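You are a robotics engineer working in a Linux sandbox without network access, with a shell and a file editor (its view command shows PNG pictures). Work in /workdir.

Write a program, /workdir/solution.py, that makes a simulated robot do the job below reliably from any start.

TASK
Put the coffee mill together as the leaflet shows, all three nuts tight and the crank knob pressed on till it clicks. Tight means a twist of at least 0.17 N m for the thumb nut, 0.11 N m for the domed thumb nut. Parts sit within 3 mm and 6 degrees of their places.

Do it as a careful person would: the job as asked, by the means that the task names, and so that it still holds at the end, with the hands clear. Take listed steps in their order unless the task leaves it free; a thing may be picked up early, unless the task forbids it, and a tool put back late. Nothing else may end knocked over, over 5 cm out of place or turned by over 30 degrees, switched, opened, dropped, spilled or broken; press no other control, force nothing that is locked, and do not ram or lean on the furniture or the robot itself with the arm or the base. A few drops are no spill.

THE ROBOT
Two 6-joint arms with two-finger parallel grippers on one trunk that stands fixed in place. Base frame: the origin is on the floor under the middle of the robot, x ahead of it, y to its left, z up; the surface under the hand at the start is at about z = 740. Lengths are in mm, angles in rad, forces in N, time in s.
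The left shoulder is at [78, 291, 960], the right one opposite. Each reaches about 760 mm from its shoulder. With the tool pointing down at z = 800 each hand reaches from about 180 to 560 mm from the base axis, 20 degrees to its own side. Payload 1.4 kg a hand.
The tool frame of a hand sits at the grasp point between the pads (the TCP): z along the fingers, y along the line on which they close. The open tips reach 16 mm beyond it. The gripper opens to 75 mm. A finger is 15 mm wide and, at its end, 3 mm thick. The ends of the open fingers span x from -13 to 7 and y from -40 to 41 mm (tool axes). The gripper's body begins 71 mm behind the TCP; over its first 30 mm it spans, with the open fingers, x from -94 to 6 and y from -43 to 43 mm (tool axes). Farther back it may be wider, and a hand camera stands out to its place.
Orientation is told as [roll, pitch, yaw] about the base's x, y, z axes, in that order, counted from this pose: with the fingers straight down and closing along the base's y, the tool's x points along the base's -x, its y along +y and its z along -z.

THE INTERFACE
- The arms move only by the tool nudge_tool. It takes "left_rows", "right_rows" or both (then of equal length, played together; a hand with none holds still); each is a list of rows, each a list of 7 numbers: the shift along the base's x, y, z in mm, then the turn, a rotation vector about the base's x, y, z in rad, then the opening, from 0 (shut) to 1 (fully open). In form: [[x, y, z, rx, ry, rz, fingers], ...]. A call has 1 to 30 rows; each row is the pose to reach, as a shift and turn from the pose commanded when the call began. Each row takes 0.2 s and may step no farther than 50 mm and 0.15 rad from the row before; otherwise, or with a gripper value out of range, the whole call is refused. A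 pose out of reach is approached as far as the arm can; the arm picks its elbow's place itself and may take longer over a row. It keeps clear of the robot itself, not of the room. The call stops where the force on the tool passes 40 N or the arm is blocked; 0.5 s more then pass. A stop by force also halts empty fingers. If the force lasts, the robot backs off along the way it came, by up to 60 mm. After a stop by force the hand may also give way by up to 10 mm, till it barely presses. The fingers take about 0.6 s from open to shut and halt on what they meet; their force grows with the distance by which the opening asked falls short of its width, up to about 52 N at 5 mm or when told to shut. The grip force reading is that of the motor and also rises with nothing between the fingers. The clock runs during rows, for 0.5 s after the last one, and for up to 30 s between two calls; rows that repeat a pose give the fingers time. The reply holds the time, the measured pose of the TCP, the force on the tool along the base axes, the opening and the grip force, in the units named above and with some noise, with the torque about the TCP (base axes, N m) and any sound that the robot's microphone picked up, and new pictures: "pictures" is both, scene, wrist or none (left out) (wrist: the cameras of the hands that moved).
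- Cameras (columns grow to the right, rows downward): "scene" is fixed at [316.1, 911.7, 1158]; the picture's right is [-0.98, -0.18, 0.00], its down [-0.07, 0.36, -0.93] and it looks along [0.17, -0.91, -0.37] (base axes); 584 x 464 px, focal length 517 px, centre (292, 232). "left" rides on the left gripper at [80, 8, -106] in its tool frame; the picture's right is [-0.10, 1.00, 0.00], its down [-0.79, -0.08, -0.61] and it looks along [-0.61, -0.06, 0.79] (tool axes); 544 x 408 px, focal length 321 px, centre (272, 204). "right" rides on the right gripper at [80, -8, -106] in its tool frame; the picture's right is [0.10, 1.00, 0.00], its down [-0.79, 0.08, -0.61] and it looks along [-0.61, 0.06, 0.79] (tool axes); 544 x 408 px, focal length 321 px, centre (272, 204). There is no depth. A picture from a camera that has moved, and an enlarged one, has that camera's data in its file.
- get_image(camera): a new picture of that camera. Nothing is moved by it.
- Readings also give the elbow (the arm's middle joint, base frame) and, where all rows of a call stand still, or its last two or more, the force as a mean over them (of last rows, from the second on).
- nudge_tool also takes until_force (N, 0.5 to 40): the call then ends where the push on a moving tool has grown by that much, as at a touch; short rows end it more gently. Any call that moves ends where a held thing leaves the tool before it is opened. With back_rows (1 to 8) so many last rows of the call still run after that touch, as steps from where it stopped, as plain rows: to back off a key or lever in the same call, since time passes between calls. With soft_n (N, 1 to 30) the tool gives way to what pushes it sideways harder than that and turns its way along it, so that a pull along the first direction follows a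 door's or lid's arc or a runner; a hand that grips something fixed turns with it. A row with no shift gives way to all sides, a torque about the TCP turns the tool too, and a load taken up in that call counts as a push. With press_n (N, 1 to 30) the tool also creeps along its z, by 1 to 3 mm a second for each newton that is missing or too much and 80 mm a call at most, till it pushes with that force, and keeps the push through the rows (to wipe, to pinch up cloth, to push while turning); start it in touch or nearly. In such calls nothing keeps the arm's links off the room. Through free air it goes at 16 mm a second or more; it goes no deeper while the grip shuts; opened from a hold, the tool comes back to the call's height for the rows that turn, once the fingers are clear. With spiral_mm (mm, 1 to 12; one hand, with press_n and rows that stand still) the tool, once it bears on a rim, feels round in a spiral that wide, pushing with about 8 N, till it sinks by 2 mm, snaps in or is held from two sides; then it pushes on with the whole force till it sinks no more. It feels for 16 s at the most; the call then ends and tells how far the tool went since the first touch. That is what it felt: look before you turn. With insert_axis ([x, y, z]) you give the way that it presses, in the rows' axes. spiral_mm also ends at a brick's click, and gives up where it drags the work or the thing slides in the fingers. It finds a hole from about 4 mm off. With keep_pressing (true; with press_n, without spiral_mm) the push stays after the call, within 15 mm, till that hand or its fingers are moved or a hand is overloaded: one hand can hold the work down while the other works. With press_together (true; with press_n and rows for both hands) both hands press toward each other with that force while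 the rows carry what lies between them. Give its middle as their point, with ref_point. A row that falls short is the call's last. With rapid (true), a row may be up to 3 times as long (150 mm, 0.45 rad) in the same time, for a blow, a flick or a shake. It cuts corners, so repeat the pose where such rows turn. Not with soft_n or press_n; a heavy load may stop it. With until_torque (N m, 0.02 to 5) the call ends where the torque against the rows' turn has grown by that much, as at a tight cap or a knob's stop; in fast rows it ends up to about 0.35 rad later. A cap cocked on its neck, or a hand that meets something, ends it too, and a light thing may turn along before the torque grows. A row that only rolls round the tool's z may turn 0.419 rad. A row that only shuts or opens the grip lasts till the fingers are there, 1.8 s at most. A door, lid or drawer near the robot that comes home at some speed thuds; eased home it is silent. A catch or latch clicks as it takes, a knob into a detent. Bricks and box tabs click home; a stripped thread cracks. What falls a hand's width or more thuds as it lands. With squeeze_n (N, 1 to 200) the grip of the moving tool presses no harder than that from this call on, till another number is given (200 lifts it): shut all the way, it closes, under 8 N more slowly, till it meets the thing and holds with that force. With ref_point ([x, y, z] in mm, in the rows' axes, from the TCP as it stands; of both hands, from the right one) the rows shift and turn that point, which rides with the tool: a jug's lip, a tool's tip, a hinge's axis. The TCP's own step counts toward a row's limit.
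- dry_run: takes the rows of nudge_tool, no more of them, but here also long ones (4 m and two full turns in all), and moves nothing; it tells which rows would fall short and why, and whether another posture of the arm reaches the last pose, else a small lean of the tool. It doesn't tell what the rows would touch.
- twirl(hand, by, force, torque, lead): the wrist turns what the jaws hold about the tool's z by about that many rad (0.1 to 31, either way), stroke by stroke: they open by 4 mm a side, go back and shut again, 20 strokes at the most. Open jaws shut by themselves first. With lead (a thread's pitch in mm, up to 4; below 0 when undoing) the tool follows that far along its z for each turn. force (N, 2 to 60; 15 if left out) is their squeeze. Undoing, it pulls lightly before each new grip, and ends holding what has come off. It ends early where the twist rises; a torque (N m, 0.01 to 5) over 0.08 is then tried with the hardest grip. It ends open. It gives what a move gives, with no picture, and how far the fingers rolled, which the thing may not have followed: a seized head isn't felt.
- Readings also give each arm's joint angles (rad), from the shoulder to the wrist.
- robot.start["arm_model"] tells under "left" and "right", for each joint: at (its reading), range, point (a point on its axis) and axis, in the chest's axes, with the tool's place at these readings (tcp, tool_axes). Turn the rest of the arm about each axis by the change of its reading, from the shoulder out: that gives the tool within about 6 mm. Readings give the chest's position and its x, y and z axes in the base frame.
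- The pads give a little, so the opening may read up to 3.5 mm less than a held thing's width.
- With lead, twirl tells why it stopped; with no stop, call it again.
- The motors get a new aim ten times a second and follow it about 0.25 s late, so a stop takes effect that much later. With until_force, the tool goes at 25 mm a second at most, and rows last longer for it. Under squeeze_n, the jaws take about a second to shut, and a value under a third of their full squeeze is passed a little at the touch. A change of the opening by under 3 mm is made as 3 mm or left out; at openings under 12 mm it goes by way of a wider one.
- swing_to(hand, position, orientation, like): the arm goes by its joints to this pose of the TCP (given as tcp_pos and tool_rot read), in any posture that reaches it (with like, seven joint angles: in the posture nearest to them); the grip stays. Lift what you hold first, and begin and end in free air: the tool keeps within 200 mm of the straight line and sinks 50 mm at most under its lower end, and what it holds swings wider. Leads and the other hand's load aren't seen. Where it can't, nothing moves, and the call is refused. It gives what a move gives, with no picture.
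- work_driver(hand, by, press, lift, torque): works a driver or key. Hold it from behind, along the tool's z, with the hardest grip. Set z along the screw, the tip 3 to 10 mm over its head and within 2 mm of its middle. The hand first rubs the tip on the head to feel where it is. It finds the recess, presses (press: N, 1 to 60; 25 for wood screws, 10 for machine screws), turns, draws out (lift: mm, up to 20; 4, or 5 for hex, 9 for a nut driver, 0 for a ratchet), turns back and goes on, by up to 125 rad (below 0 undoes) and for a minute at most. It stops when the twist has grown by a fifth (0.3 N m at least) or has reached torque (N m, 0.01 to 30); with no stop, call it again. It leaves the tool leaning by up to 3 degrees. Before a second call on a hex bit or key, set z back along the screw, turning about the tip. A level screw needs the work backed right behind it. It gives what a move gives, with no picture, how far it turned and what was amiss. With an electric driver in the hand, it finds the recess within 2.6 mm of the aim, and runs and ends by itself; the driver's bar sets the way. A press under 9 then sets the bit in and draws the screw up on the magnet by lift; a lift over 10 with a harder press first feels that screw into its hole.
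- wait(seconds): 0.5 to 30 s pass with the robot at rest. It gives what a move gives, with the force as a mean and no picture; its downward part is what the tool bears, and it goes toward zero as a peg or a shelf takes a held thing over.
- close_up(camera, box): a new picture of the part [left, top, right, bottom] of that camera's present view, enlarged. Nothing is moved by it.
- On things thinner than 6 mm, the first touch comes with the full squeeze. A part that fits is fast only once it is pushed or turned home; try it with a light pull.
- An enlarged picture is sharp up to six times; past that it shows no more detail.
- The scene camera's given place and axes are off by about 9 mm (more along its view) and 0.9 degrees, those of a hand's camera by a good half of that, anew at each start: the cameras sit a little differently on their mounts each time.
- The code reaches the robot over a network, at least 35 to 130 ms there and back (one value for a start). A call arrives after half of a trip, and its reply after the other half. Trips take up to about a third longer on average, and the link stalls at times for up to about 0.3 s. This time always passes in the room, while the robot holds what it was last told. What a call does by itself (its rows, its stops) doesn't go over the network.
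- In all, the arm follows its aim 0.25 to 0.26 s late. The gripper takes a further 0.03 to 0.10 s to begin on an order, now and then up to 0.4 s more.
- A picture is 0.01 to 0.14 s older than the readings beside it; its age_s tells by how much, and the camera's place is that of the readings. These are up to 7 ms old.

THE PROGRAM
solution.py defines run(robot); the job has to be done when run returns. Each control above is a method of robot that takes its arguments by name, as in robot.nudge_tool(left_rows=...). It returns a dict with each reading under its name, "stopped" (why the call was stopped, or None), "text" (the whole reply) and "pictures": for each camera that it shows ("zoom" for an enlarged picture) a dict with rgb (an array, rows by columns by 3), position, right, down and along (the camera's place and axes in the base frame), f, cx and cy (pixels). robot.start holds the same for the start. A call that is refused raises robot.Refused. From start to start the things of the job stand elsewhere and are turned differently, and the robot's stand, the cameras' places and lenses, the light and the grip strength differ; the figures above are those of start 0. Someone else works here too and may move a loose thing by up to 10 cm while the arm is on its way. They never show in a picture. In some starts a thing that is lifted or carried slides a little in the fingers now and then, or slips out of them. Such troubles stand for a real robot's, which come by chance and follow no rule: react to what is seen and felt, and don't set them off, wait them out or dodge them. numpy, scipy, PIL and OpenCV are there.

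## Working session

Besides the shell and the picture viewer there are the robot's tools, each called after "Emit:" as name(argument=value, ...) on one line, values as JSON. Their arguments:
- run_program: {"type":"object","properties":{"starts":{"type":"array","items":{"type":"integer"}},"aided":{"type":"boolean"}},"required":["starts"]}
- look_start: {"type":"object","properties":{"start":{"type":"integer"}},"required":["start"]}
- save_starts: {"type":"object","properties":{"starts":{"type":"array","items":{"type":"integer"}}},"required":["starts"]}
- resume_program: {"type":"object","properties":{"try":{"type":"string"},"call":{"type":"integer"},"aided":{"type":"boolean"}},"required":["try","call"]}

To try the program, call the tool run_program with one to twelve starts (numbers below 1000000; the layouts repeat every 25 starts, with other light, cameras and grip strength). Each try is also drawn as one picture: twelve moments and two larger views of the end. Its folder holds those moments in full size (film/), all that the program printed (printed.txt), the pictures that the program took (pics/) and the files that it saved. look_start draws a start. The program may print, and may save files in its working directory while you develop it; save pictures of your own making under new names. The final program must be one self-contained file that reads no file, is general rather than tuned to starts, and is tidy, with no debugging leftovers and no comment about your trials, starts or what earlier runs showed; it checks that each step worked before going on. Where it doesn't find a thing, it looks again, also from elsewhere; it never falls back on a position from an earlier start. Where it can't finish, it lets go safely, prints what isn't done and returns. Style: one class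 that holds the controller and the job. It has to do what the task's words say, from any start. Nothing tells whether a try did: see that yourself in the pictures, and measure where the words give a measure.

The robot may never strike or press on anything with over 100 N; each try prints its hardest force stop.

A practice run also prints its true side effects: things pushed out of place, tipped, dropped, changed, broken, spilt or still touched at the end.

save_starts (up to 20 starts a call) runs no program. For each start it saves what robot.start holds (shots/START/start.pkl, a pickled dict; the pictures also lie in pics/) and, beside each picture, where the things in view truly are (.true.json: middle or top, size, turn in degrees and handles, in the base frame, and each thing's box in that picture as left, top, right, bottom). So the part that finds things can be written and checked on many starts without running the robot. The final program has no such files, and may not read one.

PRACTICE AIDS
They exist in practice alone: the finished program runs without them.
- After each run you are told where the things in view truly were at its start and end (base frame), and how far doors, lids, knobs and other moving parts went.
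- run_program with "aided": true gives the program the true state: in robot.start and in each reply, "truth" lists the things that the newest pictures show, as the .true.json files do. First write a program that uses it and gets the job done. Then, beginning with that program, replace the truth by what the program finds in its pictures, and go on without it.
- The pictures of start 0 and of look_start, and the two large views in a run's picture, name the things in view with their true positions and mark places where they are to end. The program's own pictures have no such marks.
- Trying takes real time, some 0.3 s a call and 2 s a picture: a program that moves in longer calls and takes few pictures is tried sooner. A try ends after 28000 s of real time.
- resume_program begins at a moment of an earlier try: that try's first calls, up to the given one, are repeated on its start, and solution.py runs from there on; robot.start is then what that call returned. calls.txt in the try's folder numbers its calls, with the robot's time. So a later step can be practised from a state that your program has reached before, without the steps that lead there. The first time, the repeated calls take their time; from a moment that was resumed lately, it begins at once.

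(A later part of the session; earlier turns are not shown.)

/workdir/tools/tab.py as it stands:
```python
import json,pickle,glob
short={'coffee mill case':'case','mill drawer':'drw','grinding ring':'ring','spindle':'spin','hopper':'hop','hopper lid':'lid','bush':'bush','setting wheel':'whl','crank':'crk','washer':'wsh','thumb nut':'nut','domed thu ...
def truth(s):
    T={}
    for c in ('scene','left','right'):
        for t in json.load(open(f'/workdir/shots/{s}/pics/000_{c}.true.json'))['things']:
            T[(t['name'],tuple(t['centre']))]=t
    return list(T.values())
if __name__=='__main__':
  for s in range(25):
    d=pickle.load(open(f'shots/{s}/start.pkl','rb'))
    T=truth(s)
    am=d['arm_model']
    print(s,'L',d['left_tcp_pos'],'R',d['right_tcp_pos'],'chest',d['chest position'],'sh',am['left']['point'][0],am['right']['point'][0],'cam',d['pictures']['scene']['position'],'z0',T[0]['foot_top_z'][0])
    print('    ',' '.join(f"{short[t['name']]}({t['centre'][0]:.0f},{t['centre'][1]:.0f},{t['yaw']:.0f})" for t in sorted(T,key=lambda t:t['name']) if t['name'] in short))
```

```bash
cd /workdir && cat src/d_core.py src/e_plan.py
```

```text
# ---------------------------------------------------------------- the controller and the job

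class Setback(Exception):
    """A step did not work out."""


class MillBuilder:
    def __init__(self, robot):
        self.robot = robot
        self.arms = [self.make_arm(side, sign) for side, sign in (('left', 1), ('right', -1))]
        self.things = {}
        self.shots = []
        self.heard = ''
        self.take_readings(robot.start)
        for arm in self.arms:
            arm.aim = arm.readings.copy()
            arm.asked = arm.opening

    def make_arm(self, side, sign):
        along = np.array([-0.6092, -0.06 * sign, 0.7908])
        right = np.array([-0.098 * sign, 0.9952, 0])
        axes = Rotation.from_matrix(np.c_[right, np.cross(along, right), along]).as_matrix()
        foot = np.add(self.robot.start['arm_model'][side]['point'][0], self.robot.start['chest position'])
        return Record(side=side, sign=sign, foot=shift(foot[0], foot[1], self.robot.start['chest position'][2]),
                      mount=placed((80, 8 * sign, -106), axes), calibration=CALIBRATION_MEAN.copy(),
                      push=np.zeros(6), doubt=np.full(6, 0.002 ** 2), fingers=None, held=None, grasp=None)

    # ------------------------------------------------------------ talking to the robot

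    def call(self, control, **arguments):
        reply = getattr(self.robot, control)(**arguments)
        self.take_readings(reply)
        return reply

    def take_readings(self, reply):
        self.heard += reply.get('text', '')
        for arm in self.arms:
            if f'{arm.side}_tcp_pos' in reply:
                rotation = Rotation.from_euler('xyz', reply[f'{arm.side}_tool_rot']).as_matrix()
                tool = placed(reply[f'{arm.side}_tcp_pos'], rotation) @ pointing()
                arm.readings = joint_angles(arm.foot, tool)[0]
                arm.opening = reply[f'{arm.side}_opening']

    def angles(self, arm):
        return link_angles(arm, arm.readings, arm.push)

    def hand(self, arm, angles=None):
        """The hand's true pose, as far as the calibration knows it."""
        return joint_frames(true_foot(arm), self.angles(arm) if angles is None else angles)[-1]

    def other(self, arm):
        return self.arms[arm is self.arms[0]]

    # ------------------------------------------------------------ moving

    def drive(self, arm, path, opening=None, touching=False, rest=1, **options):
        """Lead the links through a list of joint angles, allowing for friction and backlash.

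        opening is one width (mm) for the whole way or one for each step.
        """
        openings = np.broadcast_to(arm.asked if opening is None else opening, len(path))
        last, aim, aims = self.angles(arm), arm.aim, []
        origin, push, way = arm.readings.copy(), arm.push.copy(), np.zeros(6)
        expected, pace = arm.readings, 0.0
        for target, width in zip(path, openings):
            moving = np.abs(target - last) > 2e-4
            back = moving & (np.sign(target - last) == -way)
            origin[back], push[back] = expected[back], way[back]
            way = np.where(moving, np.sign(target - last), way)
            pace = max(0.6 * pace, np.abs(target - last).max())
            last = np.where(moving, target, last)
            expected = np.where(moving, target - arm.calibration[5:11] + way * PLAY, expected)
            goal = np.where(moving, expected + np.where(way > 0, LEAD_UP, -LEAD_DOWN), aim)
            step = twist_between(joint_frames(arm.foot, aim)[-1], joint_frames(arm.foot, goal)[-1])
            count = 1 + int(max(length(step[:3]) / 46, length(step[3:]) / 0.14))
            aims += [(aim + (goal - aim) * (i + 1) / count, width) for i in range(count)]
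            aim = goal
        aims += aims[-1:] * rest
        for first in range(0, len(aims), 30):
            reply = self.send(arm, aims[first:first + 30], **options)
            if reply['stopped'] or 'out of reach' in reply['text']:
                break
        moved = arm.readings - origin
        arm.push = np.clip(push + moved / np.maximum(PLAY, 1e-4), -1, 1)
        arm.doubt = arm.doubt + 0.0005 ** 2 + (0.004 * min(1, np.abs(moved[1:5]).max())) ** 2
        if reply['stopped'] or 'out of reach' in reply['text']:
            self.lose_aim(arm)
            if not reply['stopped']:
                raise Setback(f'the {arm.side} arm fell short')
        elif not touching:
            gain = (np.abs(moved) > 0.006) * arm.doubt / (arm.doubt + (0.003 + 0.1 * pace) ** 2)
            arm.aim, arm.doubt = arm.aim + gain * (arm.readings - expected), arm.doubt * (1 - gain)
        return reply

    def lose_aim(self, arm):
        """The robot has chosen its own aim, somewhere near the readings."""
        arm.aim, arm.doubt = arm.readings.copy(), np.full(6, 0.015 ** 2)

    def send(self, arm, aims, **options):
        start = joint_frames(arm.foot, arm.aim)[-1]
        rows = [twist_between(start, joint_frames(arm.foot, aim)[-1]).tolist() + [float(np.clip(width / 75, 0, 1))]
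                for aim, width in aims]
        reply = self.call('nudge_tool', **{f'{arm.side}_rows': rows}, **options)
        arm.aim, arm.asked = aims[-1]
        return reply

    def line(self, arm, start, end, pace=25.0):
        """Joint angles along the straight way between two poses of the hand, or None if out of reach."""
        twist = twist_between(start, end)
        count = 1 + int(max(length(twist[:3]) / pace, length(twist[3:]) / 0.1))
        solved = [joint_angles(true_foot(arm), displaced(start, twist * (i + 1) / count)) for i in range(count)]
        return [angles for angles, _ in solved] if min(room for _, room in solved) > -0.01 else None

    def go(self, arm, goal, pace=25.0, **options):
        path = self.line(arm, self.hand(arm), goal, pace)
        if path is None:
            raise Setback(f'the {arm.side} hand cannot reach its goal')
        return self.drive(arm, path, **options)

    def grip(self, arm, opening, **options):
        return self.send(arm, [(arm.aim, opening)], **options)

    # ------------------------------------------------------------ looking

    def look(self, arm, points=None, picture=None):
        """A new view from the hand's camera, enlarged to the given points if there are any."""
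        if picture is None and points is None:
            picture = self.call('get_image', camera=arm.side)['pictures'][arm.side]
        elif picture is None:
            wide = self.robot.start['pictures'][arm.side]
            lens = Record(camera=self.hand(arm) @ camera_mount(arm), f=wide['f'], centre=(wide['cx'], wide['cy']))
            size = np.array(np.shape(wide['rgb'])[1::-1])
            pixels = np.clip(project(lens, points), 0, size)
            half = size / 2 * np.clip((np.ptp(pixels, axis=0) / size).max(), 0.2, 1)
            middle = np.clip((pixels.min(0) + pixels.max(0)) / 2, half, size - half)
            window = [int(v) for v in (*(middle - half), *(middle + half))]
            picture = self.call('close_up', camera=arm.side, box=window)['pictures']['zoom']
        axes = Rotation.from_matrix(np.array([picture[k] for k in ('right', 'down', 'along')]).T).as_matrix()
        arm.readings = joint_angles(arm.foot, placed(picture['position'], axes) @ inverse(arm.mount))[0]
        hand = self.hand(arm)
        view = make_view(picture, hand @ camera_mount(arm), hand, arm.opening)
        view.shot = Record(arm=arm, readings=arm.readings.copy(), push=arm.push.copy(), slop=np.zeros(6), sightings=[])
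        return view

    def note(self, view, thing, fit):
        """Keep a sighting of a thing that stands still, for the calibration."""
        axes = both_axes(view.camera[:3, :3])
        information = loosened(axes.T @ fit.information @ axes, [0.25, 0.25, 0.8, 0.003, 0.003, 0.002])
        view.shot.sightings.append((thing.anchor, inverse(view.camera) @ fit.pose, information))
        if not any(shot is view.shot for shot in self.shots):
            self.shots.append(view.shot)

    def calibrate(self):
        """Adjust the arms' calibrations and the things' places until all sightings agree."""
        anchors = list({id(s[0]): s[0] for shot in self.shots for s in shot.sightings}.values())
        columns, size = {}, 0
        for group, count in ((self.arms, 17), (anchors, 3), (self.shots, 6)):
            for item in group:
                columns[id(item)], size = np.arange(size, size + count), size + count
        for tolerance in (1e4, 300, 30, 12, 12):
            normal, pull = np.eye(size) * 1e-6, np.zeros(size)

            def hold(index, stiffness, miss):
                normal[np.ix_(index, index)] += stiffness
                pull[index] -= stiffness @ miss

            for arm in self.arms:
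                hold(columns[id(arm)], np.diag(CALIBRATION_SPREAD ** -2), arm.calibration - CALIBRATION_MEAN)
                if arm.fingers:
                    hold(columns[id(arm)][11:], arm.fingers.information, arm.calibration[11:] - arm.fingers.twist)
            for shot in self.shots:
                arm = shot.arm
                hold(columns[id(shot)], np.eye(6) / 0.0017 ** 2, shot.slop)
                frames = joint_frames(true_foot(arm), link_angles(arm, shot.readings, shot.push) + shot.slop)
                camera = frames[-1] @ camera_mount(arm)
                axes = both_axes(camera[:3, :3])
                for anchor, relative, information in shot.sightings:
                    seen = camera @ relative
                    if anchor.round:
                        anchor.pose = standing(*anchor.pose[:3, 3], yaw_of(seen))
                    miss = twist_between(anchor.pose, seen)
                    joints = joint_effects(frames, seen[:3, 3])
                    effects = np.c_[rigid_effects(frames[0][:3, 3], np.eye(3), seen[:3, 3])[:, :5], joints,
                                    rigid_effects(camera[:3, 3], frames[-1][:3, :3], seen[:3, 3]),
                                    -np.eye(6)[:, [0, 1, 5]], joints]
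                    weight = axes @ information @ axes.T
                    weight /= 1 + miss @ weight @ miss / tolerance
                    index = np.r_[columns[id(arm)], columns[id(anchor)], columns[id(shot)]]
                    normal[np.ix_(index, index)] += effects.T @ weight @ effects
                    pull[index] -= effects.T @ weight @ miss
            step = np.linalg.solve(normal, pull)
            for arm in self.arms:
                arm.calibration = arm.calibration + step[columns[id(arm)]]
            for shot in self.shots:
                shot.slop = shot.slop + step[columns[id(shot)]]
            for anchor in anchors:
                x, y, yaw = step[columns[id(anchor)]]
                anchor.pose = displaced(anchor.pose, np.array([x, y, 0, 0, 0, 0 if anchor.round else yaw]))

    # ------------------------------------------------------------ keeping clear

    def cloud(self, *left_out):
        """Points on everything that stands about, but for the given things and those in a hand."""
        left_out = [*left_out] + [arm.held for arm in self.arms]
        return np.concatenate([carry(thing.pose, thing.shape.skin) for thing in self.things.values()
                               if not any(thing is other for other in left_out)])

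    def clearance(self, arm, pose, opening, cloud):
        """How far the hand stays from the cloud, the table and the robot's own body; -1 out of reach."""
        if joint_angles(true_foot(arm), pose)[1] < 0.04:
            return -1.0
        hulls = hand_hulls(round(opening))
        corners = carry(pose, np.concatenate([hull.corners for hull in hulls[:-1]]))
        if min(body_distance(corners) - 18, body_distance(carry(pose, arm.mount[None, :3, 3])) - 26) < 0:
            return -1.0
        above_table = min(carry(pose, hull.corners[hull.corners[:, 2] < -30])[:, 2].min(initial=1e4) for hull in hulls)
        near = cloud[(np.abs(cloud - carry(pose, (-20, 0, -90))) < 190).all(1)]
        return min(hull_distance(hulls, carry(inverse(pose), near)), above_table - TABLE)

    def load_clearance(self, arm, pose, tree):
        """How far the held thing stays from the points of the tree and from the table."""
        if arm.held is None:
            return 60.0
        skin = carry(pose @ arm.grasp, arm.held.shape.skin[::3])
        return min(tree.query(skin, distance_upper_bound=60)[0].min(), skin[:, 2].min() - TABLE,
                   body_distance(skin), 60)

    def allowed(self, arm, path):
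        """Whether the robot itself sees nothing against these joint angles, one after the other."""
        start = joint_frames(arm.foot, arm.aim)[-1]
        rows = [twist_between(start, joint_frames(arm.foot, angles - arm.calibration[5:11])[-1]).tolist() + [0.5]
                for angles in path]
        return 'short' not in self.call('dry_run', **{f'{arm.side}_rows': rows})['text']

    def routes(self, arm, start, goal):
        """Ways between two sets of joint angles, the lowest first: up, across with the shoulder raised, down."""
        def lifted(angles, height):
            pose = self.hand(arm, angles)
            for rise in np.arange(height, 0, -10):
                path = self.line(arm, pose, raised(pose, rise), 15)
                if path:
                    return [angles] + path
            return [angles]

        def between(a, b):
            return list(np.linspace(a, b, 2 + int(np.abs(b - a).max() / 0.04)))[1:]

        options = []
        for up, down in itertools.product((0, 40, 80, 130, 190), repeat=2):
            first, last = lifted(start, up), lifted(goal, down)[::-1]
            for swing in (0, 0.12, 0.25, 0.4) if up and down else (0,):
                a, b = first[-1] - swing * np.eye(6)[1], last[0] - swing * np.eye(6)[1]
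                options.append((up + down + 900 * swing, first + between(first[-1], a) + between(a, b)
                                + between(b, last[0]) + last[1:]))
        return [path for _, path in sorted(options, key=lambda option: option[0])]

    def travel(self, arm, goal, opening=None, **options):
        """Move the hand, with what it holds, to the goal by a way that keeps clear of everything."""
        opening = arm.asked if opening is None else opening
        width = arm.opening if arm.held else max(opening, arm.opening)
        partner = self.other(arm)
        hulls = hand_hulls(round(partner.opening))
        cloud = np.concatenate([self.cloud()] + [carry(self.hand(partner), hull.corners) for hull in hulls])
        tree = cKDTree(cloud)
        start, (end, _) = self.angles(arm), joint_angles(true_foot(arm), goal)
        known = {}

        def free(angles):
            key = angles.round(3).tobytes()
            if key not in known:
                pose = self.hand(arm, angles)
                known[key] = pose[:3, 3], min(self.clearance(arm, pose, width, cloud),
                                              self.load_clearance(arm, pose, tree))
            return known[key]

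        def safe(angles, margin):
            position, room = free(angles)
            return room >= min(margin, *[gap - 2 + 0.15 * length(position - place)
                                         for place, gap in (free(start), free(end))])

        routes = self.routes(arm, start, end)
        for margin in (22, 12):
            for path in routes:
                if all(safe(angles, margin) for angles in path[::4] + path):
                    return self.drive(arm, self.thinned(arm, path), opening, **options)
        raise Setback(f'no clear way for the {arm.side} hand')

    def thinned(self, arm, path):
        """As few of the path's steps as keep the hand's pace moderate."""
        kept, last = [], self.hand(arm, path[0])
        for angles in path[1:-1]:
            pose = self.hand(arm, angles)
            step = twist_between(last, pose)
            if length(step[:3]) > 22 or length(step[3:]) > 0.075:
                kept.append(angles)
                last = pose
        last = kept[-1] if kept else path[0]
        return kept + [last + (path[-1] - last) * share for share in (0.55, 0.85, 1)]

    def park(self, arm):
        place = shift(240, 430 * arm.sign, 985) @ pointing(0.5 * arm.sign, 0.1)
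        if length(self.hand(arm)[:3, 3] - place[:3, 3]) > 30:
            self.travel(arm, place)
```

```bash
cd /workdir && cat src/dev.py exp/ph.py exp/p6.py exp/p7.py tools/b.sh tools/off.py
```

```text
# ================= dev harness =================
import pickle, time, os, re
np.set_printoptions(precision=2,suppress=True,linewidth=190)
TN={'coffee mill case':'case','mill drawer':'drawer','grinding ring':'ring','spindle':'spindle','hopper':'hopper','hopper lid':'lid','bush':'bush','setting wheel':'wheel','crank':'crank','washer':'washer','thumb nut':'nut','domed thumb nut':'dome','crank knob':'knob'}
ROUND={'ring','lid','bush','wheel','washer','nut','dome','knob'}
def tpose(t):
    T=standing(*t['centre'][:2],t['foot_top_z'][0],t['yaw']*DEG)
    return T@shift(41.6,0,0)@turn(2,math.pi)@shift(83.2,0,0)@turn(2,math.pi) if t['name']=='crank' and 0 else T@shift(-41.6,0,0) if t['name']=='crank' else T
def ps(T): return f"({T[0,3]:.1f},{T[1,3]:.1f},{T[2,3]:.1f} yaw {yaw_of(T)/DEG:.1f} tilt {T[0,2]/DEG:.1f},{T[1,2]/DEG:.1f})"
def drawn(view,items,scale=1):
    im=cv2.resize(view.rgb[...,::-1],None,fx=scale,fy=scale,interpolation=cv2.INTER_CUBIC).copy()
    for k,(sh,T) in enumerate(items):
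        for p in outline(view,sh,T,items[:k]+items[k+1:],6/scale).pixels*scale: cv2.circle(im,(int(p[0]*16-8),int(p[1]*16-8)),10,(0,255,0),-1,cv2.LINE_AA,4)
    return im
class Dev(MillBuilder):
    n=0; truth=None; k=0; verbose=False
    def call(s,control,**a):
        r=super().call(control,**a); s.n+=1; s.last={k:v for k,v in r.items() if k!='pictures'}
        if r.get('truth'): s.truth=r['truth']
        extra=[l for l in r['text'].split('\n') if not re.match(r'(left|right)_|time_s|chest|(left|right) joints allow|truth',l) and l.strip()] if control not in('close_up','get_image','dry_run') else []
        if r.get('stopped') or extra: print(f'   [{s.n}] {control}',r.get('stopped'),extra)
        return r
    def save(s,tag):
        d={k:v for k,v in vars(s).items() if k!='robot'}; d['start']=getattr(s,'start0',None) or s.robot.start
        pickle.dump(d,open(f'ck_{tag}.pkl','wb')); print(f'CHECKPOINT {tag} at call {s.n}')
    @classmethod
    def load(c,robot,fn):
        s=c.__new__(c); d=pickle.load(open(fn,'rb')); s.start0=d.pop('start'); vars(s).update(d)
        class R:
            start=s.start0
            def __getattr__(self,k): return getattr(robot,k)
        s.robot=R(); return s
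    def pic(s,view,items,tag=''):
        s.k+=1; cv2.imwrite(f'v{s.n:03d}_{s.k:02d}_{tag}.jpg',drawn(view,items))
    def show(s,arm,tag=''):
        h=arm.side; l=s.last
        print(f"[{s.n}] {tag} {ps(s.hand(arm)@turn(1,math.pi))} op {arm.opening} F {l.get(h+'_contact_force')} T {l.get(h+'_wrist_torque')} lag {np.round((arm.aim-arm.readings)*1e3)}")
    def tr(s,name):
        return [(t['centre'],t['yaw'],t['tilt'],t['foot_top_z']) for t in s.truth if TN.get(t['name'])==name]
    def scene(s,p,r=110):
        c=s.robot.start['pictures']['scene']; Y=np.array([c['right'],c['down'],c['along']])@(np.array(p)-c['position']); u,v=Y[:2]/Y[2]*c['f']+[c['cx'],c['cy']]; w=r*c['f']/Y[2]
        s.call('close_up',camera='scene',box=[int(max(0,u-w*1.26)),int(max(0,v-w)),int(min(584,u+w*1.26)),int(min(464,v+w))])
def pinch(x,y,tip,yaw,pitch=0.0):
    back=np.interp(pitch/DEG,[0,10,30,45],[7,7,2.5,0])
    return standing(x,y,tip,yaw)@shift(-back)@pointing(0,pitch)@shift(-8,0,-15.5)
def rimpinch(az,flip,pitch):
    return turn(2,az)@shift(0,33.3,30)@turn(0,-20.5*DEG)@pinch(0,0,0,flip,pitch)
GR=dict(ring=(44,14),spindle=(10,85),nut=(22,13),lid=(22,11.5),bush=(18,2.5),wheel=(36,2),crank=(22,2.5),washer=(20,-2),dome=(24,3),knob=(31,14),hopper=(12,0))
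class Ph(Dev):
    def others(s,t): return [(o.shape,o.pose) for o in s.things.values() if o is not t and length(o.pose[:3,3]-t.pose[:3,3])<260]
    def locate(s,arm,t,radius=10,spread=(6,6,1.5,.01,.01,.05),margin=12,pts=None):
        sh=t.shape
        if pts is None: pts=carry(t.pose,list(itertools.product(*zip(sh.low-margin,sh.high+margin))))
        v=s.look(arm,pts)
        if arm.held: arm.held.pose=s.part(arm)
        oth=s.others(t)
        T=seek(v,sh,t.pose,radius,oth); f=refine(v,sh,T,spread,oth,prior=t.pose)
        print(f'[{s.n}] locate',t.name,ps(f.pose),'moved',f.pose[:3,3]-t.pose[:3,3],round(f.support,2),f.count); s.pic(v,[(sh,f.pose)],t.name); t.pose=f.pose; return v
    def case(s,arm):
        c=s.things['case']; T0=c.pose; s.locate(arm,c,spread=(6,6,3,.02,.02,.03)); M=c.pose@inverse(T0)
        for t in s.things.values():
            if getattr(t,'fitted',0): t.pose=M@t.pose
    def inhand(s,arm,v=None):
        t=arm.held; sh=t.shape; hand=s.hand(arm); T=hand@arm.grasp
        v=v or s.look(arm,carry(T,list(itertools.product(*zip(sh.low-5,sh.high+5))))); hand=v.tool
        T=seek(v,sh,hand@arm.grasp,5); f=refine(v,sh,T,[4,4,2,.06,.06,.06 if not t.anchor.round else 1e-3],prior=hand@arm.grasp)
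        g=inverse(hand)@f.pose; print(f'[{s.n}] inhand',t.name,twist_between(arm.grasp,g)*[1,1,1,57,57,57],'origin',g[:3,3],round(f.support,2),f.count); s.pic(v,[(sh,f.pose)],'held'); arm.grasp=g; t.pose=f.pose
    def pick(s,arm,t,G,width,squeeze=200,lift=40,extra=16,**k):
        op=min(75,width+extra); rnd=t.anchor.round; y0=yaw_of(t.pose)
        s.travel(arm,t.pose@G@shift(z=-45) if t.name=='hopper' else raised(t.pose@G,45),opening=op); s.locate(arm,t,**k)
        t.pose=standing(*t.pose[:3,3],y0) if rnd else upright(t.pose)
        s.go(arm,t.pose@G@shift(z=-22) if t.name=='hopper' else raised(t.pose@G,20),pace=8); s.go(arm,t.pose@G,pace=4); print('   at grasp',twist_between(t.pose@G,s.hand(arm))*[1,1,1,57,57,57])
        s.grip(arm,0,squeeze_n=squeeze); s.show(arm,'gripped')
        arm.held=t; arm.grasp=inverse(s.hand(arm))@t.pose
        if lift: s.go(arm,raised(s.hand(arm),lift),pace=8); s.inhand(arm)
    def hold_at(s,arm,P): return P@inverse(arm.grasp)
    def part(s,arm): return s.hand(arm)@arm.grasp
    def rel(s,arm): return ps(inverse(s.things['case'].pose)@s.part(arm))
    def release(s,arm,op,up=30):
        arm.held.pose=s.part(arm); arm.held.fitted=True; s.grip(arm,op); arm.held=None
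        if up: s.go(arm,raised(s.hand(arm),up),pace=8,pictures='wrist')
    def score(s,arm,H,width,cl,hs):
        room=min(joint_angles(true_foot(arm),raised(H,h))[1] for h in hs)
        if room<.05: return -99
        c=min(s.clearance(arm,raised(H,h),width,cl) for h in hs)
        return (min(c,8) if c>0 else -50)+20*min(room,.3)-abs(joint_angles(true_foot(arm),H)[0][5])
    def plan(s,t,seat,entry,turns=None,arms=None,pitches=(13,0,25,35)):
        kind=t.name.strip('2'); width,tip=GR[kind]; cl=s.cloud(t); out=[]; P=s.things['case'].pose@seat
        for arm in arms or s.arms:
            for p in pitches:
                if kind=='hopper': Gs=[rimpinch(a*DEG,f,p*DEG) for a in range(0,360,30) for f in(0,math.pi)]
                else: Gs=[pinch(0,0,tip,y*DEG,p*DEG) for y in (range(0,360,15) if kind not in('washer','crank') else (0,180) if kind=='crank' else (90,270))]
                A=[s.score(arm,t.pose@G,min(75,width+16),cl,(0,45)) for G in Gs]
                if turns is None:
                    G=Gs[int(np.argmax(A))]; B=[(s.score(arm,P@turn(2,y*DEG)@G,width+8,cl,(0,entry+12)),y) for y in range(0,360,15)]
                    out.append((min(max(A),max(B)[0])-abs(p-13)*.1,arm.side,p,max(B)[1],G))
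                else:
                    out+=[(min(a,s.score(arm,P@turn(2,y*DEG)@G,width+8,cl,(0,entry+12)))-abs(p-13)*.1,arm.side,p,y,G) for a,G in zip(A,Gs) if a>-20 for y in turns]
        b=max(out,key=lambda o:o[0]); print('plan',t.name,b[:4]); return s.arms[b[1]=='right'],b[4],seat@turn(2,b[3]*DEG)
    def insert(s,arm,seat,entry,over=1.5,hover=12,probe=8,name=None):
        case=s.things['case']; t=arm.held
        at=lambda h,d=(0,0): s.hold_at(arm,shift(*d)@case.pose@raised(seat,h))
        top=dict(spindle=45,hopper=104).get(t.name,entry+hover); s.travel(arm,at(top+3))
        if top>entry+hover: s.case(arm); s.inhand(arm); s.go(arm,at(entry+hover),pace=8)
        for d in [(0,0),(0,0),(1.3,0),(-.7,1.1),(-.7,-1.1),(-1.3,0),(.7,-1.1),(.7,1.1)]:
            s.case(arm); s.inhand(arm)
            s.go(arm,at(entry+2.5,d),pace=3); print('   over',s.rel(arm))
            s.go(arm,at(max(-over,entry-probe),d),pace=2,touching=True); s.show(arm,'down'); print('   down',s.rel(arm))
            h=(inverse(case.pose@seat)@s.part(arm))[2,3]
            if h<entry-3.5 or entry<4: break
            s.go(arm,at(entry+hover),pace=5)
        if entry-probe>-over: s.go(arm,at(-over),pace=4,touching=True,pictures='wrist'); s.show(arm,'down')
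        print('   seated',s.rel(arm),s.tr(t.name.strip('2')),s.tr('case'))
    def fit(s,name,seat,entry,turns=None,lift=40,**k):
        t=s.things[name]; arm,G,seat=s.plan(t,seat,entry,turns,**k); w=GR[name.strip('2')][0]
        s.pick(arm,t,G,w,lift=lift); s.insert(arm,seat,entry); return arm
    def begin(s,robot,arms):
        for t in robot.start['truth']:
            n=TN.get(t['name'])
            if n:
                key=n if n not in s.things else n+'2'
                if n in s.things and length(s.things[n].pose[:2,3]-t['centre'][:2])<5: continue
                s.things[key]=Record(name=key,shape=SHAPES[n],pose=tpose(t),anchor=Record(pose=tpose(t),round=n in ROUND))
        case=s.things['case']; c=case.pose[:3,3]
        def sight(arm,view,first):
            corr=np.eye(4)
            for t in sorted(s.things.values(),key=lambda t:t.name!='case'):
                T=corr@t.anchor.pose; oth=[(o.shape,corr@o.anchor.pose) for o in s.things.values() if o is not t]
                if t is case:
                    T=seek(view,t.shape,T,45 if first else 20,oth); f=refine(view,t.shape,T,[20,20,20,.08,.08,.08],oth,(9,6,4,2,1.5)); corr=f.pose@inverse(t.anchor.pose)
                else:
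                    T=seek(view,t.shape,T,6,oth); f=refine(view,t.shape,T,[5,5,3,.02,.02,.05],oth,(2,1.5))
                if f.support>.6 and f.count>25 and t.name!='spindle': s.note(view,t,f)
            s.calibrate()
        for arm in s.arms:
            view=s.look(arm,picture=robot.start['pictures'][arm.side]); arm.fingers=fit_mount([view],arm.mount); arm.calibration[11:]=arm.fingers.twist
        for arm in arms:
            o=s.other(arm); s.go(o,shift(230,o.sign*430,980)@pointing(.5*o.sign,5*DEG))
            for i,(yaw,pitch,dz,back) in enumerate([(0,5,0,110),(-50,5,-20,100),(-85,8,-10,60),(45,10,-30,80),(-20,25,-20,130)]):
                yaw*=arm.sign*DEG; p=c[:2]-back*np.array([math.cos(yaw),math.sin(yaw)])
                try: r=s.go(arm,shift(*p,985+dz)@pointing(yaw,pitch*DEG),pace=35,pictures='wrist',rest=2)
                except Setback as e: print(e); continue
                sight(arm,s.look(arm,picture=r['pictures'][arm.side]),i<2)
        M=case.anchor.pose@inverse(case.pose)
        for t in s.things.values(): t.pose=t.anchor.pose if t.name!='spindle' else M@t.pose
def G(x,y,z,yaw,pitch=0,roll=0): return shift(x,y,z)@pointing(yaw*DEG,pitch*DEG,roll*DEG)
def run(robot):
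    s=Ph(robot); L,R=s.arms; T=s.things; s.begin(robot,[L]); case=T['case']; s.save('cal')
    a=s.fit('ring',shift(z=78),11,arms=[L]); s.release(a,54); print(s.tr('ring')); s.save('ring')
    a=s.fit('spindle',shift(z=60),17,turns=(0,90,180,270),arms=[L]); s.release(a,24,60); print(s.tr('spindle')); s.locate(a,T['spindle'],spread=(3,3,2,.05,.05,.2)); s.save('spindle')
    a=s.fit('hopper',shift(z=89),18.5,turns=(0,180),arms=[L],pitches=(0,13,25)); s.release(a,14); print(s.tr('hopper')); s.save('hopper')
    nut=min(('nut','nut2'),key=lambda n:T[n].pose[0,3]); stud=min(STUDS,key=lambda p:length(carry(case.pose,(*p,0))[:2]-(60,300)))
    t=T[nut]; a,Gn,seat=s.plan(t,shift(*stud,92.5),15,arms=[L],pitches=(0,)); s.pick(a,t,Gn,22)
    at=lambda h: s.hold_at(a,case.pose@raised(seat,h))
    s.travel(a,at(30)); s.case(a); s.inhand(a); s.go(a,at(18),pace=3); print(s.rel(a)); s.save('nutover')
    s.go(a,at(7),pace=2,touching=True); s.show(a); print(s.rel(a)); s.inhand(a); s.scene(s.part(a)[:3,3],50); print(s.tr('nut'))
    for k in range(3):
        r=s.call('twirl',hand='left',by=6.3,force=15,lead=1.5,torque=0.2); print(r['text']); s.lose_aim(a); s.call('get_image',camera='left'); print(s.tr('nut'),s.tr('case'))
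def run(robot):
    s=Ph.load(robot,'/workdir/runs/015_start11/ck_cal.pkl'); L,R=s.arms; T=s.things; t=T['hopper']
    for a in s.arms: a.doubt=np.full(6,.004**2)
    for tipz,pitch in((30,0),(22,0),(26,13)):
        def rp(az,f): return turn(2,az)@shift(0,33+(tipz-30)*.38,tipz)@turn(0,-20.8*DEG)@pinch(0,0,0,f,pitch*DEG)
        cl=s.cloud(t); G=max([rp(a*DEG,f) for a in range(0,360,15) for f in(0,math.pi)],key=lambda G:s.score(L,t.pose@G,24,cl,(0,45)))
        s.travel(L,t.pose@G@shift(z=-45),opening=24); s.locate(L,t); t.pose=upright(t.pose)
        s.go(L,t.pose@G@shift(z=-22),pace=6); s.go(L,t.pose@G,pace=3); print('   at grasp',twist_between(t.pose@G,s.hand(L))*[1,1,1,57,57,57]); s.locate(L,t,radius=4); t.pose=upright(t.pose)
        s.grip(L,0,squeeze_n=200); s.show(L,'gripped'); s.locate(L,t,radius=4,spread=(4,4,2,.1,.1,.05)); print(s.tr('hopper'))
        L.held=t; L.grasp=inverse(s.hand(L))@t.pose; H=s.hand(L)
        s.go(L,raised(H,30),pace=5); s.inhand(L); s.show(L); print(s.tr('hopper'),ps(s.part(L))); s.scene(t.pose[:3,3]+(0,0,30),90)
        s.call('wait',seconds=3); s.inhand(L); print(s.tr('hopper'))
        s.go(L,H,pace=4,touching=True); s.release(L,24,0); t.pose=standing(*t.pose[:2,3],740,yaw_of(t.pose)); s.go(L,s.hand(L)@shift(z=-40),pace=8)
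#!/bin/bash
# b.sh extra.py : dev build
cd /workdir; cat src/[a-z]_*.py src/dev.py "$@" > solution.py
"""offline helpers"""
import json,glob,pickle,sys
exec(open('/workdir/src/a_geom.py').read()+open('/workdir/src/b_arm.py').read()+open('/workdir/src/c_vis.py').read())
np.set_printoptions(precision=2,suppress=True,linewidth=190)
def ps(T): return f"({T[0,3]:.1f},{T[1,3]:.1f},{T[2,3]:.1f} yaw {yaw_of(T)/DEG:.1f} tilt {T[0,2]/DEG:.1f},{T[1,2]/DEG:.1f})"
def mount(sign):
    along = np.array([-0.6092, -0.06 * sign, 0.7908]); right = np.array([-0.098 * sign, 0.9952, 0])
    return placed((80,8*sign,-106),Rotation.from_matrix(np.c_[right, np.cross(along, right), along]).as_matrix())
def load(f,sign=1,opening=75):
    j=json.load(open(f[:-4]+'.json')); j['rgb']=cv2.imread(f)[...,::-1]
    cam=placed(j['position'],Rotation.from_matrix(np.array([j[k] for k in('right','down','along')]).T).as_matrix())
    return make_view(j,cam,cam@inverse(mount(sign)) if sign else shift(z=5000),opening)
def drawn(view,items,scale=1):
    im=cv2.resize(view.rgb[...,::-1],None,fx=scale,fy=scale,interpolation=cv2.INTER_CUBIC).copy()
    for k,(sh,T) in enumerate(items):
        for p in outline(view,sh,T,items[:k]+items[k+1:],8/scale).pixels*scale: cv2.circle(im,(int(p[0]*16-8),int(p[1]*16-8)),10,(0,255,0),-1,cv2.LINE_AA,4)
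    return im
from mont import mont
```

```bash
cd /workdir; python tools/tab.py | head -80; cat shots/0/pics/000_scene.true.json | head -c 5000
```

```text
0 L [289.3, 168.9, 1018.2] R [273.2, -445.5, 991.9] chest [-0.0, 0.0, 960.1] sh [60.0, 300.0, -40.9] [60.0, -300.0, -40.9] cam [ 316.1  911.7 1158. ] z0 740.0
     bush(440,155,-73) case(565,148,-173) crk(350,409,85) knob(300,-71,166) dome(369,-68,-6) ring(458,10,143) hop(544,337,159) lid(353,297,176) drw(289,30,0) whl(389,178,92) spin(569,-71,-82) nut(378,-7,32) nut(690,-98,-8) wsh(518,-78,-82)
1 L [308.7, 121.4, 996.8] R [305.6, -133.5, 995.2] chest [-0.0, -0.1, 959.9] sh [60.0, 300.0, -40.9] [60.0, -300.0, -40.9] cam [ 119.5 -584.3 1128.3] z0 740.0
     bush(531,-187,178) case(531,86,81) crk(360,231,101) knob(541,-49,37) dome(413,185,0) ring(437,-56,104) hop(608,293,-166) lid(441,258,89) drw(371,74,1) whl(456,-169,76) spin(680,-116,-100) nut(349,-121,128) nut(674,27,58) wsh(629,-107,-100)
2 L [315.2, 117.4, 995.6] R [276.6, -186.1, 1016.4] chest [0.1, 0.0, 960.1] sh [60.0, 300.0, -40.9] [60.0, -300.0, -40.9] cam [ 260.5 -696.3 1226.3] z0 740.0
     bush(633,-200,1) case(456,35,-8) crk(238,225,-81) knob(427,-107,-125) dome(235,59,-153) ring(307,-54,-30) hop(510,316,-123) lid(358,220,-2) drw(317,74,5) whl(581,22,-69) spin(541,-114,-94) nut(371,-96,5) nut(569,-45,47) wsh(490,-110,-94)
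3 L [336.3, 255.3, 995.5] R [296.4, -401.7, 990.8] chest [-0.1, -0.0, 960.1] sh [60.0, 300.0, -40.9] [60.0, -300.0, -40.9] cam [ 138.6  884.  1290.9] z0 740.0
     bush(263,396,161) case(530,188,26) crk(306,323,-95) knob(300,0,52) dome(397,18,-33) ring(610,7,34) hop(514,369,2) lid(388,354,-91) drw(338,198,-102) whl(319,101,164) spin(516,-33,-114) nut(301,-136,-146) nut(714,-86,36) wsh(468,-11,-114)
4 L [250.1, 104.5, 1023.5] R [306.1, -132.1, 995.3] chest [-0.1, 0.0, 960.0] sh [60.0, 300.0, -40.9] [60.0, -300.0, -40.9] cam [ -83.2  893.2 1180.9] z0 740.0
     case(455,105,155) crk(201,299,-131) knob(438,-44,147) dome(574,-193,-174) ring(213,-110,-44) hop(463,317,109) lid(317,279,-83) drw(233,53,173) whl(285,182,-36) spin(362,-66,-64) nut(520,-61,19) nut(307,122,123) wsh(315,-89,-64)
5 L [331.8, 214.0, 994.1] R [266.1, -57.0, 994.3] chest [-0.1, -0.2, 960.2] sh [60.0, 300.0, -40.9] [60.0, -300.0, -40.9] cam [  14.4  820.8 1115.3] z0 740.0
     bush(408,294,-22) case(576,189,-91) crk(370,366,-147) knob(353,-106,56) dome(579,-41,-151) ring(365,46,22) hop(637,348,-3) lid(499,331,-81) drw(408,165,-155) whl(454,-29,-161) spin(527,42,-87) nut(376,-16,-8) nut(634,-88,157) wsh(475,39,-87)
6 L [267.0, 57.0, 995.9] R [300.7, -255.3, 994.0] chest [0.0, -0.0, 959.9] sh [60.0, 300.0, -40.9] [60.0, -300.0, -40.9] cam [ 118.7  744.3 1255.3] z0 740.0
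     bush(280,-45,-95) case(424,48,-99) crk(255,224,-108) knob(279,-188,19) dome(340,-201,164) ring(364,-97,-122) hop(499,235,103) lid(350,195,-172) drw(282,70,1) whl(549,-71,52) spin(481,-217,-74) nut(251,-290,-105) nut(452,-69,134) wsh(431,-231,-74)
7 L [310.0, 118.8, 996.0] R [308.3, -122.0, 995.7] chest [0.1, -0.0, 960.0] sh [60.0, 300.0, -40.9] [60.0, -300.0, -40.9] cam [ 105.6 1111.7 1243. ] z0 740.0
     bush(393,-46,-121) case(510,56,-103) crk(261,264,-86) knob(397,-112,-3) dome(387,133,-134) ring(323,-171,58) hop(495,234,92) lid(351,254,-144) drw(308,51,3) whl(380,7,180) spin(535,-157,-77) nut(258,-157,174) nut(479,-88,8) wsh(484,-169,-77)
8 L [257.8, 89.8, 995.1] R [310.6, -117.7, 994.7] chest [-0.0, -0.0, 959.8] sh [60.0, 300.0, -40.9] [60.0, -300.0, -40.9] cam [  54.5  769.3 1255.9] z0 740.0
     case(479,80,-94) crk(296,301,-101) knob(336,206,160) dome(515,-152,15) ring(416,-49,-160) hop(563,370,52) lid(400,300,-177) drw(318,94,-144) whl(306,-75,10) spin(610,-76,-78) nut(559,193,-34) nut(633,14,1) wsh(559,-87,-78)
9 L [296.1, 150.9, 994.6] R [291.4, -159.2, 993.8] chest [0.0, -0.1, 960.0] sh [60.0, 300.0, -40.9] [60.0, -300.0, -40.9] cam [   9.7 -949.  1189.9] z0 740.0
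     bush(321,-74,145) case(480,124,-91) crk(461,365,95) knob(331,-143,97) dome(618,21,-75) ring(390,2,-173) hop(578,280,2) lid(366,281,-109) drw(336,138,3) whl(395,-88,-99) spin(615,-95,-68) nut(484,-127,-135) nut(620,-29,-36) wsh(567,-114,-68)
10 L [292.5, 156.2, 996.1] R [304.2, -137.1, 994.2] chest [-0.0, 0.1, 960.0] sh [60.0, 300.0, -40.9] [60.0, -300.0, -40.9] cam [ 135.8 -638.3 1125.8] z0 740.0
     bush(449,-116,105) case(491,124,-91) crk(274,318,75) knob(293,-160,27) dome(364,-74,25) ring(614,131,173) hop(584,277,-88) lid(378,323,6) drw(362,89,177) whl(555,-86,-132) spin(487,-54,-88) nut(358,-128,101) nut(559,-22,136) wsh(435,-56,-88)
11 L [303.3, 139.8, 995.6] R [310.9, -118.7, 994.6] chest [0.1, -0.0, 959.8] sh [60.0, 300.0, -40.9] [60.0, -300.0, -40.9] cam [ 185.1  771.9 1193.1] z0 740.0
     bush(556,23,-17) case(429,78,-91) crk(253,250,-72) knob(577,-96,59) dome(552,91,29) ring(322,-50,-121) hop(521,248,73) lid(364,225,-142) drw(263,79,-1) whl(371,-189,132) spin(491,-157,-70) nut(524,-42,131) nut(256,-38,-168) wsh(443,-175,-70)
12 L [289.7, 166.2, 994.5] R [311.7, -116.9, 995.0] chest [-0.0, -0.1, 960.1] sh [60.0, 300.0, -40.9] [60.0, -300.0, -40.9] cam [ 165.3  754.1 1414.6] z0 740.0
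     bush(411,-48,-63) case(368,153,-92) crk(210,349,133) knob(396,8,-94) dome(520,195,-66) ring(497,40,4) hop(463,310,-93) lid(313,361,85) drw(215,182,-20) whl(242,-16,65) spin(523,-52,-96) nut(326,-104,-32) nut(484,94,14) wsh(472,-47,-96)
13 L [304.1, 138.2, 995.3] R [305.8, -127.6, 995.6] chest [-0.0, -0.0, 960.2] sh [60.0, 300.0, -40.9] [60.0, -300.0, -40.9] cam [ 170.  -644.1 1079.9] z0 740.0
     bush(269,-47,103) case(395,188,-5) crk(200,371,-82) knob(207,-144,-101) dome(434,-34,60) ring(439,34,56) hop(472,382,-4) lid(290,334,-3) drw(219,123,32) whl(380,-105,-116) spin(505,-137,-96) nut(288,-4,-45) nut(377,29,-87) wsh(454,-132,-96)
14 L [283.2, 428.8, 991.3] R [325.9, -220.6, 994.4] chest [-0.1, -0.0, 960.1] sh [60.0, 300.0, -40.9] [60.0, -300.0, -40.9] cam [  -5.2 -764.8 1106.2] z0 740.0
     bush(264,-75,-175) case(423,63,-89) crk(242,180,-102) knob(414,-102,27) dome(633,-231,-29) ring(320,-153,-42) hop(515,312,111) lid(355,221,-71) drw(265,35,-173) whl(544,27,0) spin(584,-134,-87) nut(407,-196,-57) nut(587,188,-77) wsh(532,-137,-87)
15 L [280.1, 181.0, 1032.0] R [263.6, -65.4, 994.2] chest [-0.1, -0.0, 959.9] sh [60.0, 300.0, -40.9] [60.0, -300.0, -40.9] cam [ 124.3 -509.4 1149.6] z0 740.0
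     bush(563,85,85) case(403,215,-95) crk(233,494,94) knob(478,75,-169) dome(227,63,-16) ring(530,189,108) hop(543,479,-166) lid(304,375,-161) drw(371,45,80) whl(254,221,-103) spin(540,-4,-69) nut(572,265,134) nut(287,130,139) wsh(492,-23,-69)
16 L [312.9, 115.6, 997.0] R [259.9, -463.7, 993.6] chest [-0.1, 0.1, 960.0] sh [60.0, 300.0, -40.9] [60.0, -300.0, -40.9] cam [1.0000e+00 7.1660e+02 1.2601e+03] z0 740.0
     bush(336,136,176) case(491,34,111) crk(246,207,-71) knob(340,-148,97) dome(321,-2,-81) ring(330,81,108) hop(519,295,-49) lid(342,240,-114) drw(244,48,-7) whl(459,-203,-93) spin(517,-126,-100) nut(586,-96,7) nut(571,-184,-110) wsh(466,-116,-100)
17 L [254.6, 92.2, 997.3] R [266.4, -456.9, 991.0] chest [0.1, 0.2, 960.1] sh [60.0, 300.0, -40.9] [60.0, -300.0, -40.9] cam [ 217.4  766.6 1290.5] z0 740.0
     bush(274,158,30) case(446,89,5) crk(250,261,-94) knob(447,-150,30) dome(376,-169,-71) ring(522,-149,-98) hop(509,284,-69) lid(358,290,117) drw(290,0,24) whl(568,50,102) spin(517,-51,-85) nut(582,-59,29) nut(387,-39,117)
18 L [271.0, 28.5, 997.0] R [312.3, -240.7, 995.0] chest [0.2, 0.3, 960.0] sh [60.0, 300.0, -40.9] [60.0, -300.0, -40.9] cam [ 193.5 -721.5 1169.8] z0 740.0
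     bush(530,-136,-99) case(503,21,166) crk(438,210,-89) knob(278,-243,-118) dome(598,-127,59) ring(413,-118,-114) hop(551,200,-91) lid(348,188,63) drw(314,4,-7) whl(347,-242,-39) spin(517,-219,-83) nut(352,-104,-103) nut(338,-167,-173) wsh(465,-226,-83)
19 L [259.0, 91.9, 994.8] R [288.0, -167.3, 994.7] chest [-0.3, -0.0, 959.9] sh [60.0, 300.0, -40.9] [60.0, -300.0, -40.9] cam [ 139.7 -758.5 1118. ] z0 740.0
     bush(409,-29,-48) case(490,95,168) crk(276,315,10) knob(253,-276,-20) dome(451,-199,124) ring(311,13,105) hop(491,263,1) lid(308,233,-91) drw(286,106,86) whl(334,-138,159) spin(541,-127,-99) nut(550,-44,36) nut(454,-61,-30) wsh(489,-120,-99)
20 L [263.1, 74.8, 996.2] R [282.6, -177.5, 993.4] chest [-0.0, 0.1, 959.8] sh [60.0, 300.0, -40.9] [60.0, -300.0, -40.9] cam [ 168.2 -757.1 1217.1] z0 740.0
     bush(215,-156,-168) case(385,65,-90) crk(240,263,89) knob(206,-207,108) dome(203,-109,128) ring(284,-79,-26) hop(477,266,1) lid(323,215,-23) drw(229,68,-170) whl(328,-186,-161) spin(452,-96,-107) nut(503,-195,-96) nut(489,107,-102) wsh(403,-80,-107)
21 L [297.6, 156.2, 994.6] R [259.5, -78.2, 994.6] chest [0.0, -0.2, 960.1] sh [60.0, 300.0, -40.9] [60.0, -300.0, -40.9] cam [ 268.   962.1 1145.5] z0 740.0
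     bush(321,59,-94) case(485,165,-90) crk(294,312,100) knob(431,-68,-16) dome(395,50,73) ring(612,108,-59) hop(554,359,-45) lid(397,366,-68) drw(326,191,84) whl(385,-6,80) spin(591,-65,-70) nut(291,4,106) nut(597,167,6) wsh(542,-83,-70)
22 L [249.1, 113.2, 1019.8] R [262.9, -64.9, 996.0] chest [-0.2, -0.1, 960.0] sh [60.0, 300.0, -40.9] [60.0, -300.0, -40.9] cam [  31.2  941.3 1188.9] z0 740.0
     bush(404,-90,124) case(466,155,-15) crk(305,435,-119) knob(235,-55,-116) dome(487,10,-14) ring(308,136,-112) hop(477,338,-80) lid(312,312,-91) drw(200,316,-170) whl(221,43,-62) spin(404,2,-99) nut(554,-120,-169) wsh(353,10,-99)
23 L [319.4, 230.0, 994.2] R [267.7, -46.1, 994.4] chest [0.0, 0.1, 960.0] sh [60.0, 300.0, -40.9] [60.0, -300.0, -40.9] cam [ 160.4 -566.2 1207.1] z0 740.0
     bush(216,375,147) case(421,172,-95) crk(264,383,-84) knob(245,63,75) dome(273,134,-163) ring(351,11,37) hop(514,387,-47) lid(352,394,113) drw(285,230,-5) whl(579,254,-12) spin(566,-36,-108) nut(492,62,-127) nut(421,51,-158) wsh(517,-20,-108)
24 L [311.1, 115.3, 995.2] R [322.4, -227.2, 994.3] chest [0.0, 0.2, 960.0] sh [60.0, 300.0, -40.9] [60.0, -300.0, -40.9] cam [ -70.9  745.2 1225.6] z0 740.0
     bush(335,-50,-14) case(435,65,-90) crk(254,220,-44) knob(285,125,172) dome(578,-196,129) ring(463,-102,-102) hop(524,281,-145) lid(367,210,-173) drw(566,65,-169) whl(326,63,174) spin(583,-129,-88) nut(326,-129,-115) nut(399,-95,-89) wsh(531,-130,-88)
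{"time_s": 0.0, "things": [{"name": "coffee mill case", "centre": [565.0, 148.0, 794.0], "size": [146.0, 146.0, 108.0], "yaw": -173.0, "tilt": 0, "foot_top_z": [740.0, 848.0], "box": [165, 216, 264, 307]}, {"name": "mill drawer", "centre": [289.0, 30.0, 763.0], "size": [70.0, 124.0, 46.0], "yaw": 0.0, "tilt": 0, "foot_top_z": [740.0, 786.0], "box": [362, 236, 401, 284]}, {"name": "grinding ring", "centre": [458.0, 10.0, 752.0], "size": [44.0, 44.0, 24.0], "yaw": 143.0, "tilt": 0, "foot_top_z": [740.0, 764.0], "box": [281, 242, 304, 262]}, {"name": "spindle", "centre": [569.0, -71.0, 813.0], "size": [27.0, 27.0, 130.0], "yaw": -82.0, "tilt": 0, "foot_top_z": [748.0, 878.0], "box": [240, 174, 249, 224]}, {"name": "hopper", "centre": [544.0, 337.0, 760.0], "size": [126.0, 126.0, 40.0], "yaw": 159.0, "tilt": 0, "foot_top_z": [740.0, 780.0], "box": [126, 309, 257, 389]}, {"name": "hopper lid", "centre": [353.0, 297.0, 751.0], "size": [80.0, 80.0, 22.0], "yaw": 176.0, "tilt": 0, "foot_top_z": [740.0, 762.0], "box": [306, 325, 363, 360]}, {"name": "bush", "centre": [440.0, 155.0, 745.0], "size": [18.0, 18.0, 10.0], "yaw": -73.0, "tilt": 0, "foot_top_z": [740.0, 750.0], "box": [284, 285, 295, 296]}, {"name": "setting wheel", "centre": [389.0, 178.0, 744.0], "size": [36.0, 36.0, 8.0], "yaw": 92.0, "tilt": 0, "foot_top_z": [740.0, 748.0], "box": [307, 293, 330, 308]}, {"name": "crank", "centre": [350.0, 409.0, 750.0], "size": [105.0, 22.0, 21.0], "yaw": 85.0, "tilt": 0, "foot_top_z": [740.0, 761.0], "box": [314, 366, 344, 429]}, {"name": "washer", "centre": [518.0, -78.0, 774.0], "size": [20.0, 20.0, 3.0], "yaw": -82.0, "tilt": 0, "foot_top_z": [773.0, 776.0], "box": [266, 221, 276, 225]}, {"name": "thumb nut", "centre": [378.0, -7.0, 752.0], "size": [22.0, 22.0, 24.0], "yaw": 32.0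, "tilt": 0, "foot_top_z": [740.0, 764.0], "box": [329, 243, 340, 258]}, {"name": "thumb nut", "centre": [690.0, -98.0, 752.0], "size": [22.0, 22.0, 24.0], "yaw": -8.0, "tilt": 0, "foot_top_z": [740.0, 764.0], "box": [190, 218, 200, 223]}, {"name": "domed thumb nut", "centre": [369.0, -68.0, 751.0], "size": [24.0, 24.0, 23.0], "yaw": -6.0, "tilt": 0, "foot_top_z": [740.0, 763.0], "box": [335, 235, 347, 247]}, {"name": "crank knob", "centre": [300.0, -71.0, 757.0], "size": [30.0, 30.0, 34.0], "yaw": 166.0, "tilt": 0, "foot_top_z": [740.0, 773.0], "box": [368, 230, 383, 237]}, {"name": "bamboo rail", "centre": [315.0, -405.0, 751.0], "size": [194.0, 24.0, 22.0], "yaw": -90.0, "tilt": 0, "foot_top_z": [740.0, 762.0], "box": [365, 180, 376, 210]}, {"name": "bamboo rail", "centre": [373.0, -405.0, 751.0], "size": [194.0, 24.0, 22.0], "yaw": -90.0, "tilt": 0, "foot_top_z": [740.0, 762.0], "box": [341, 179, 355, 208]}]}
```

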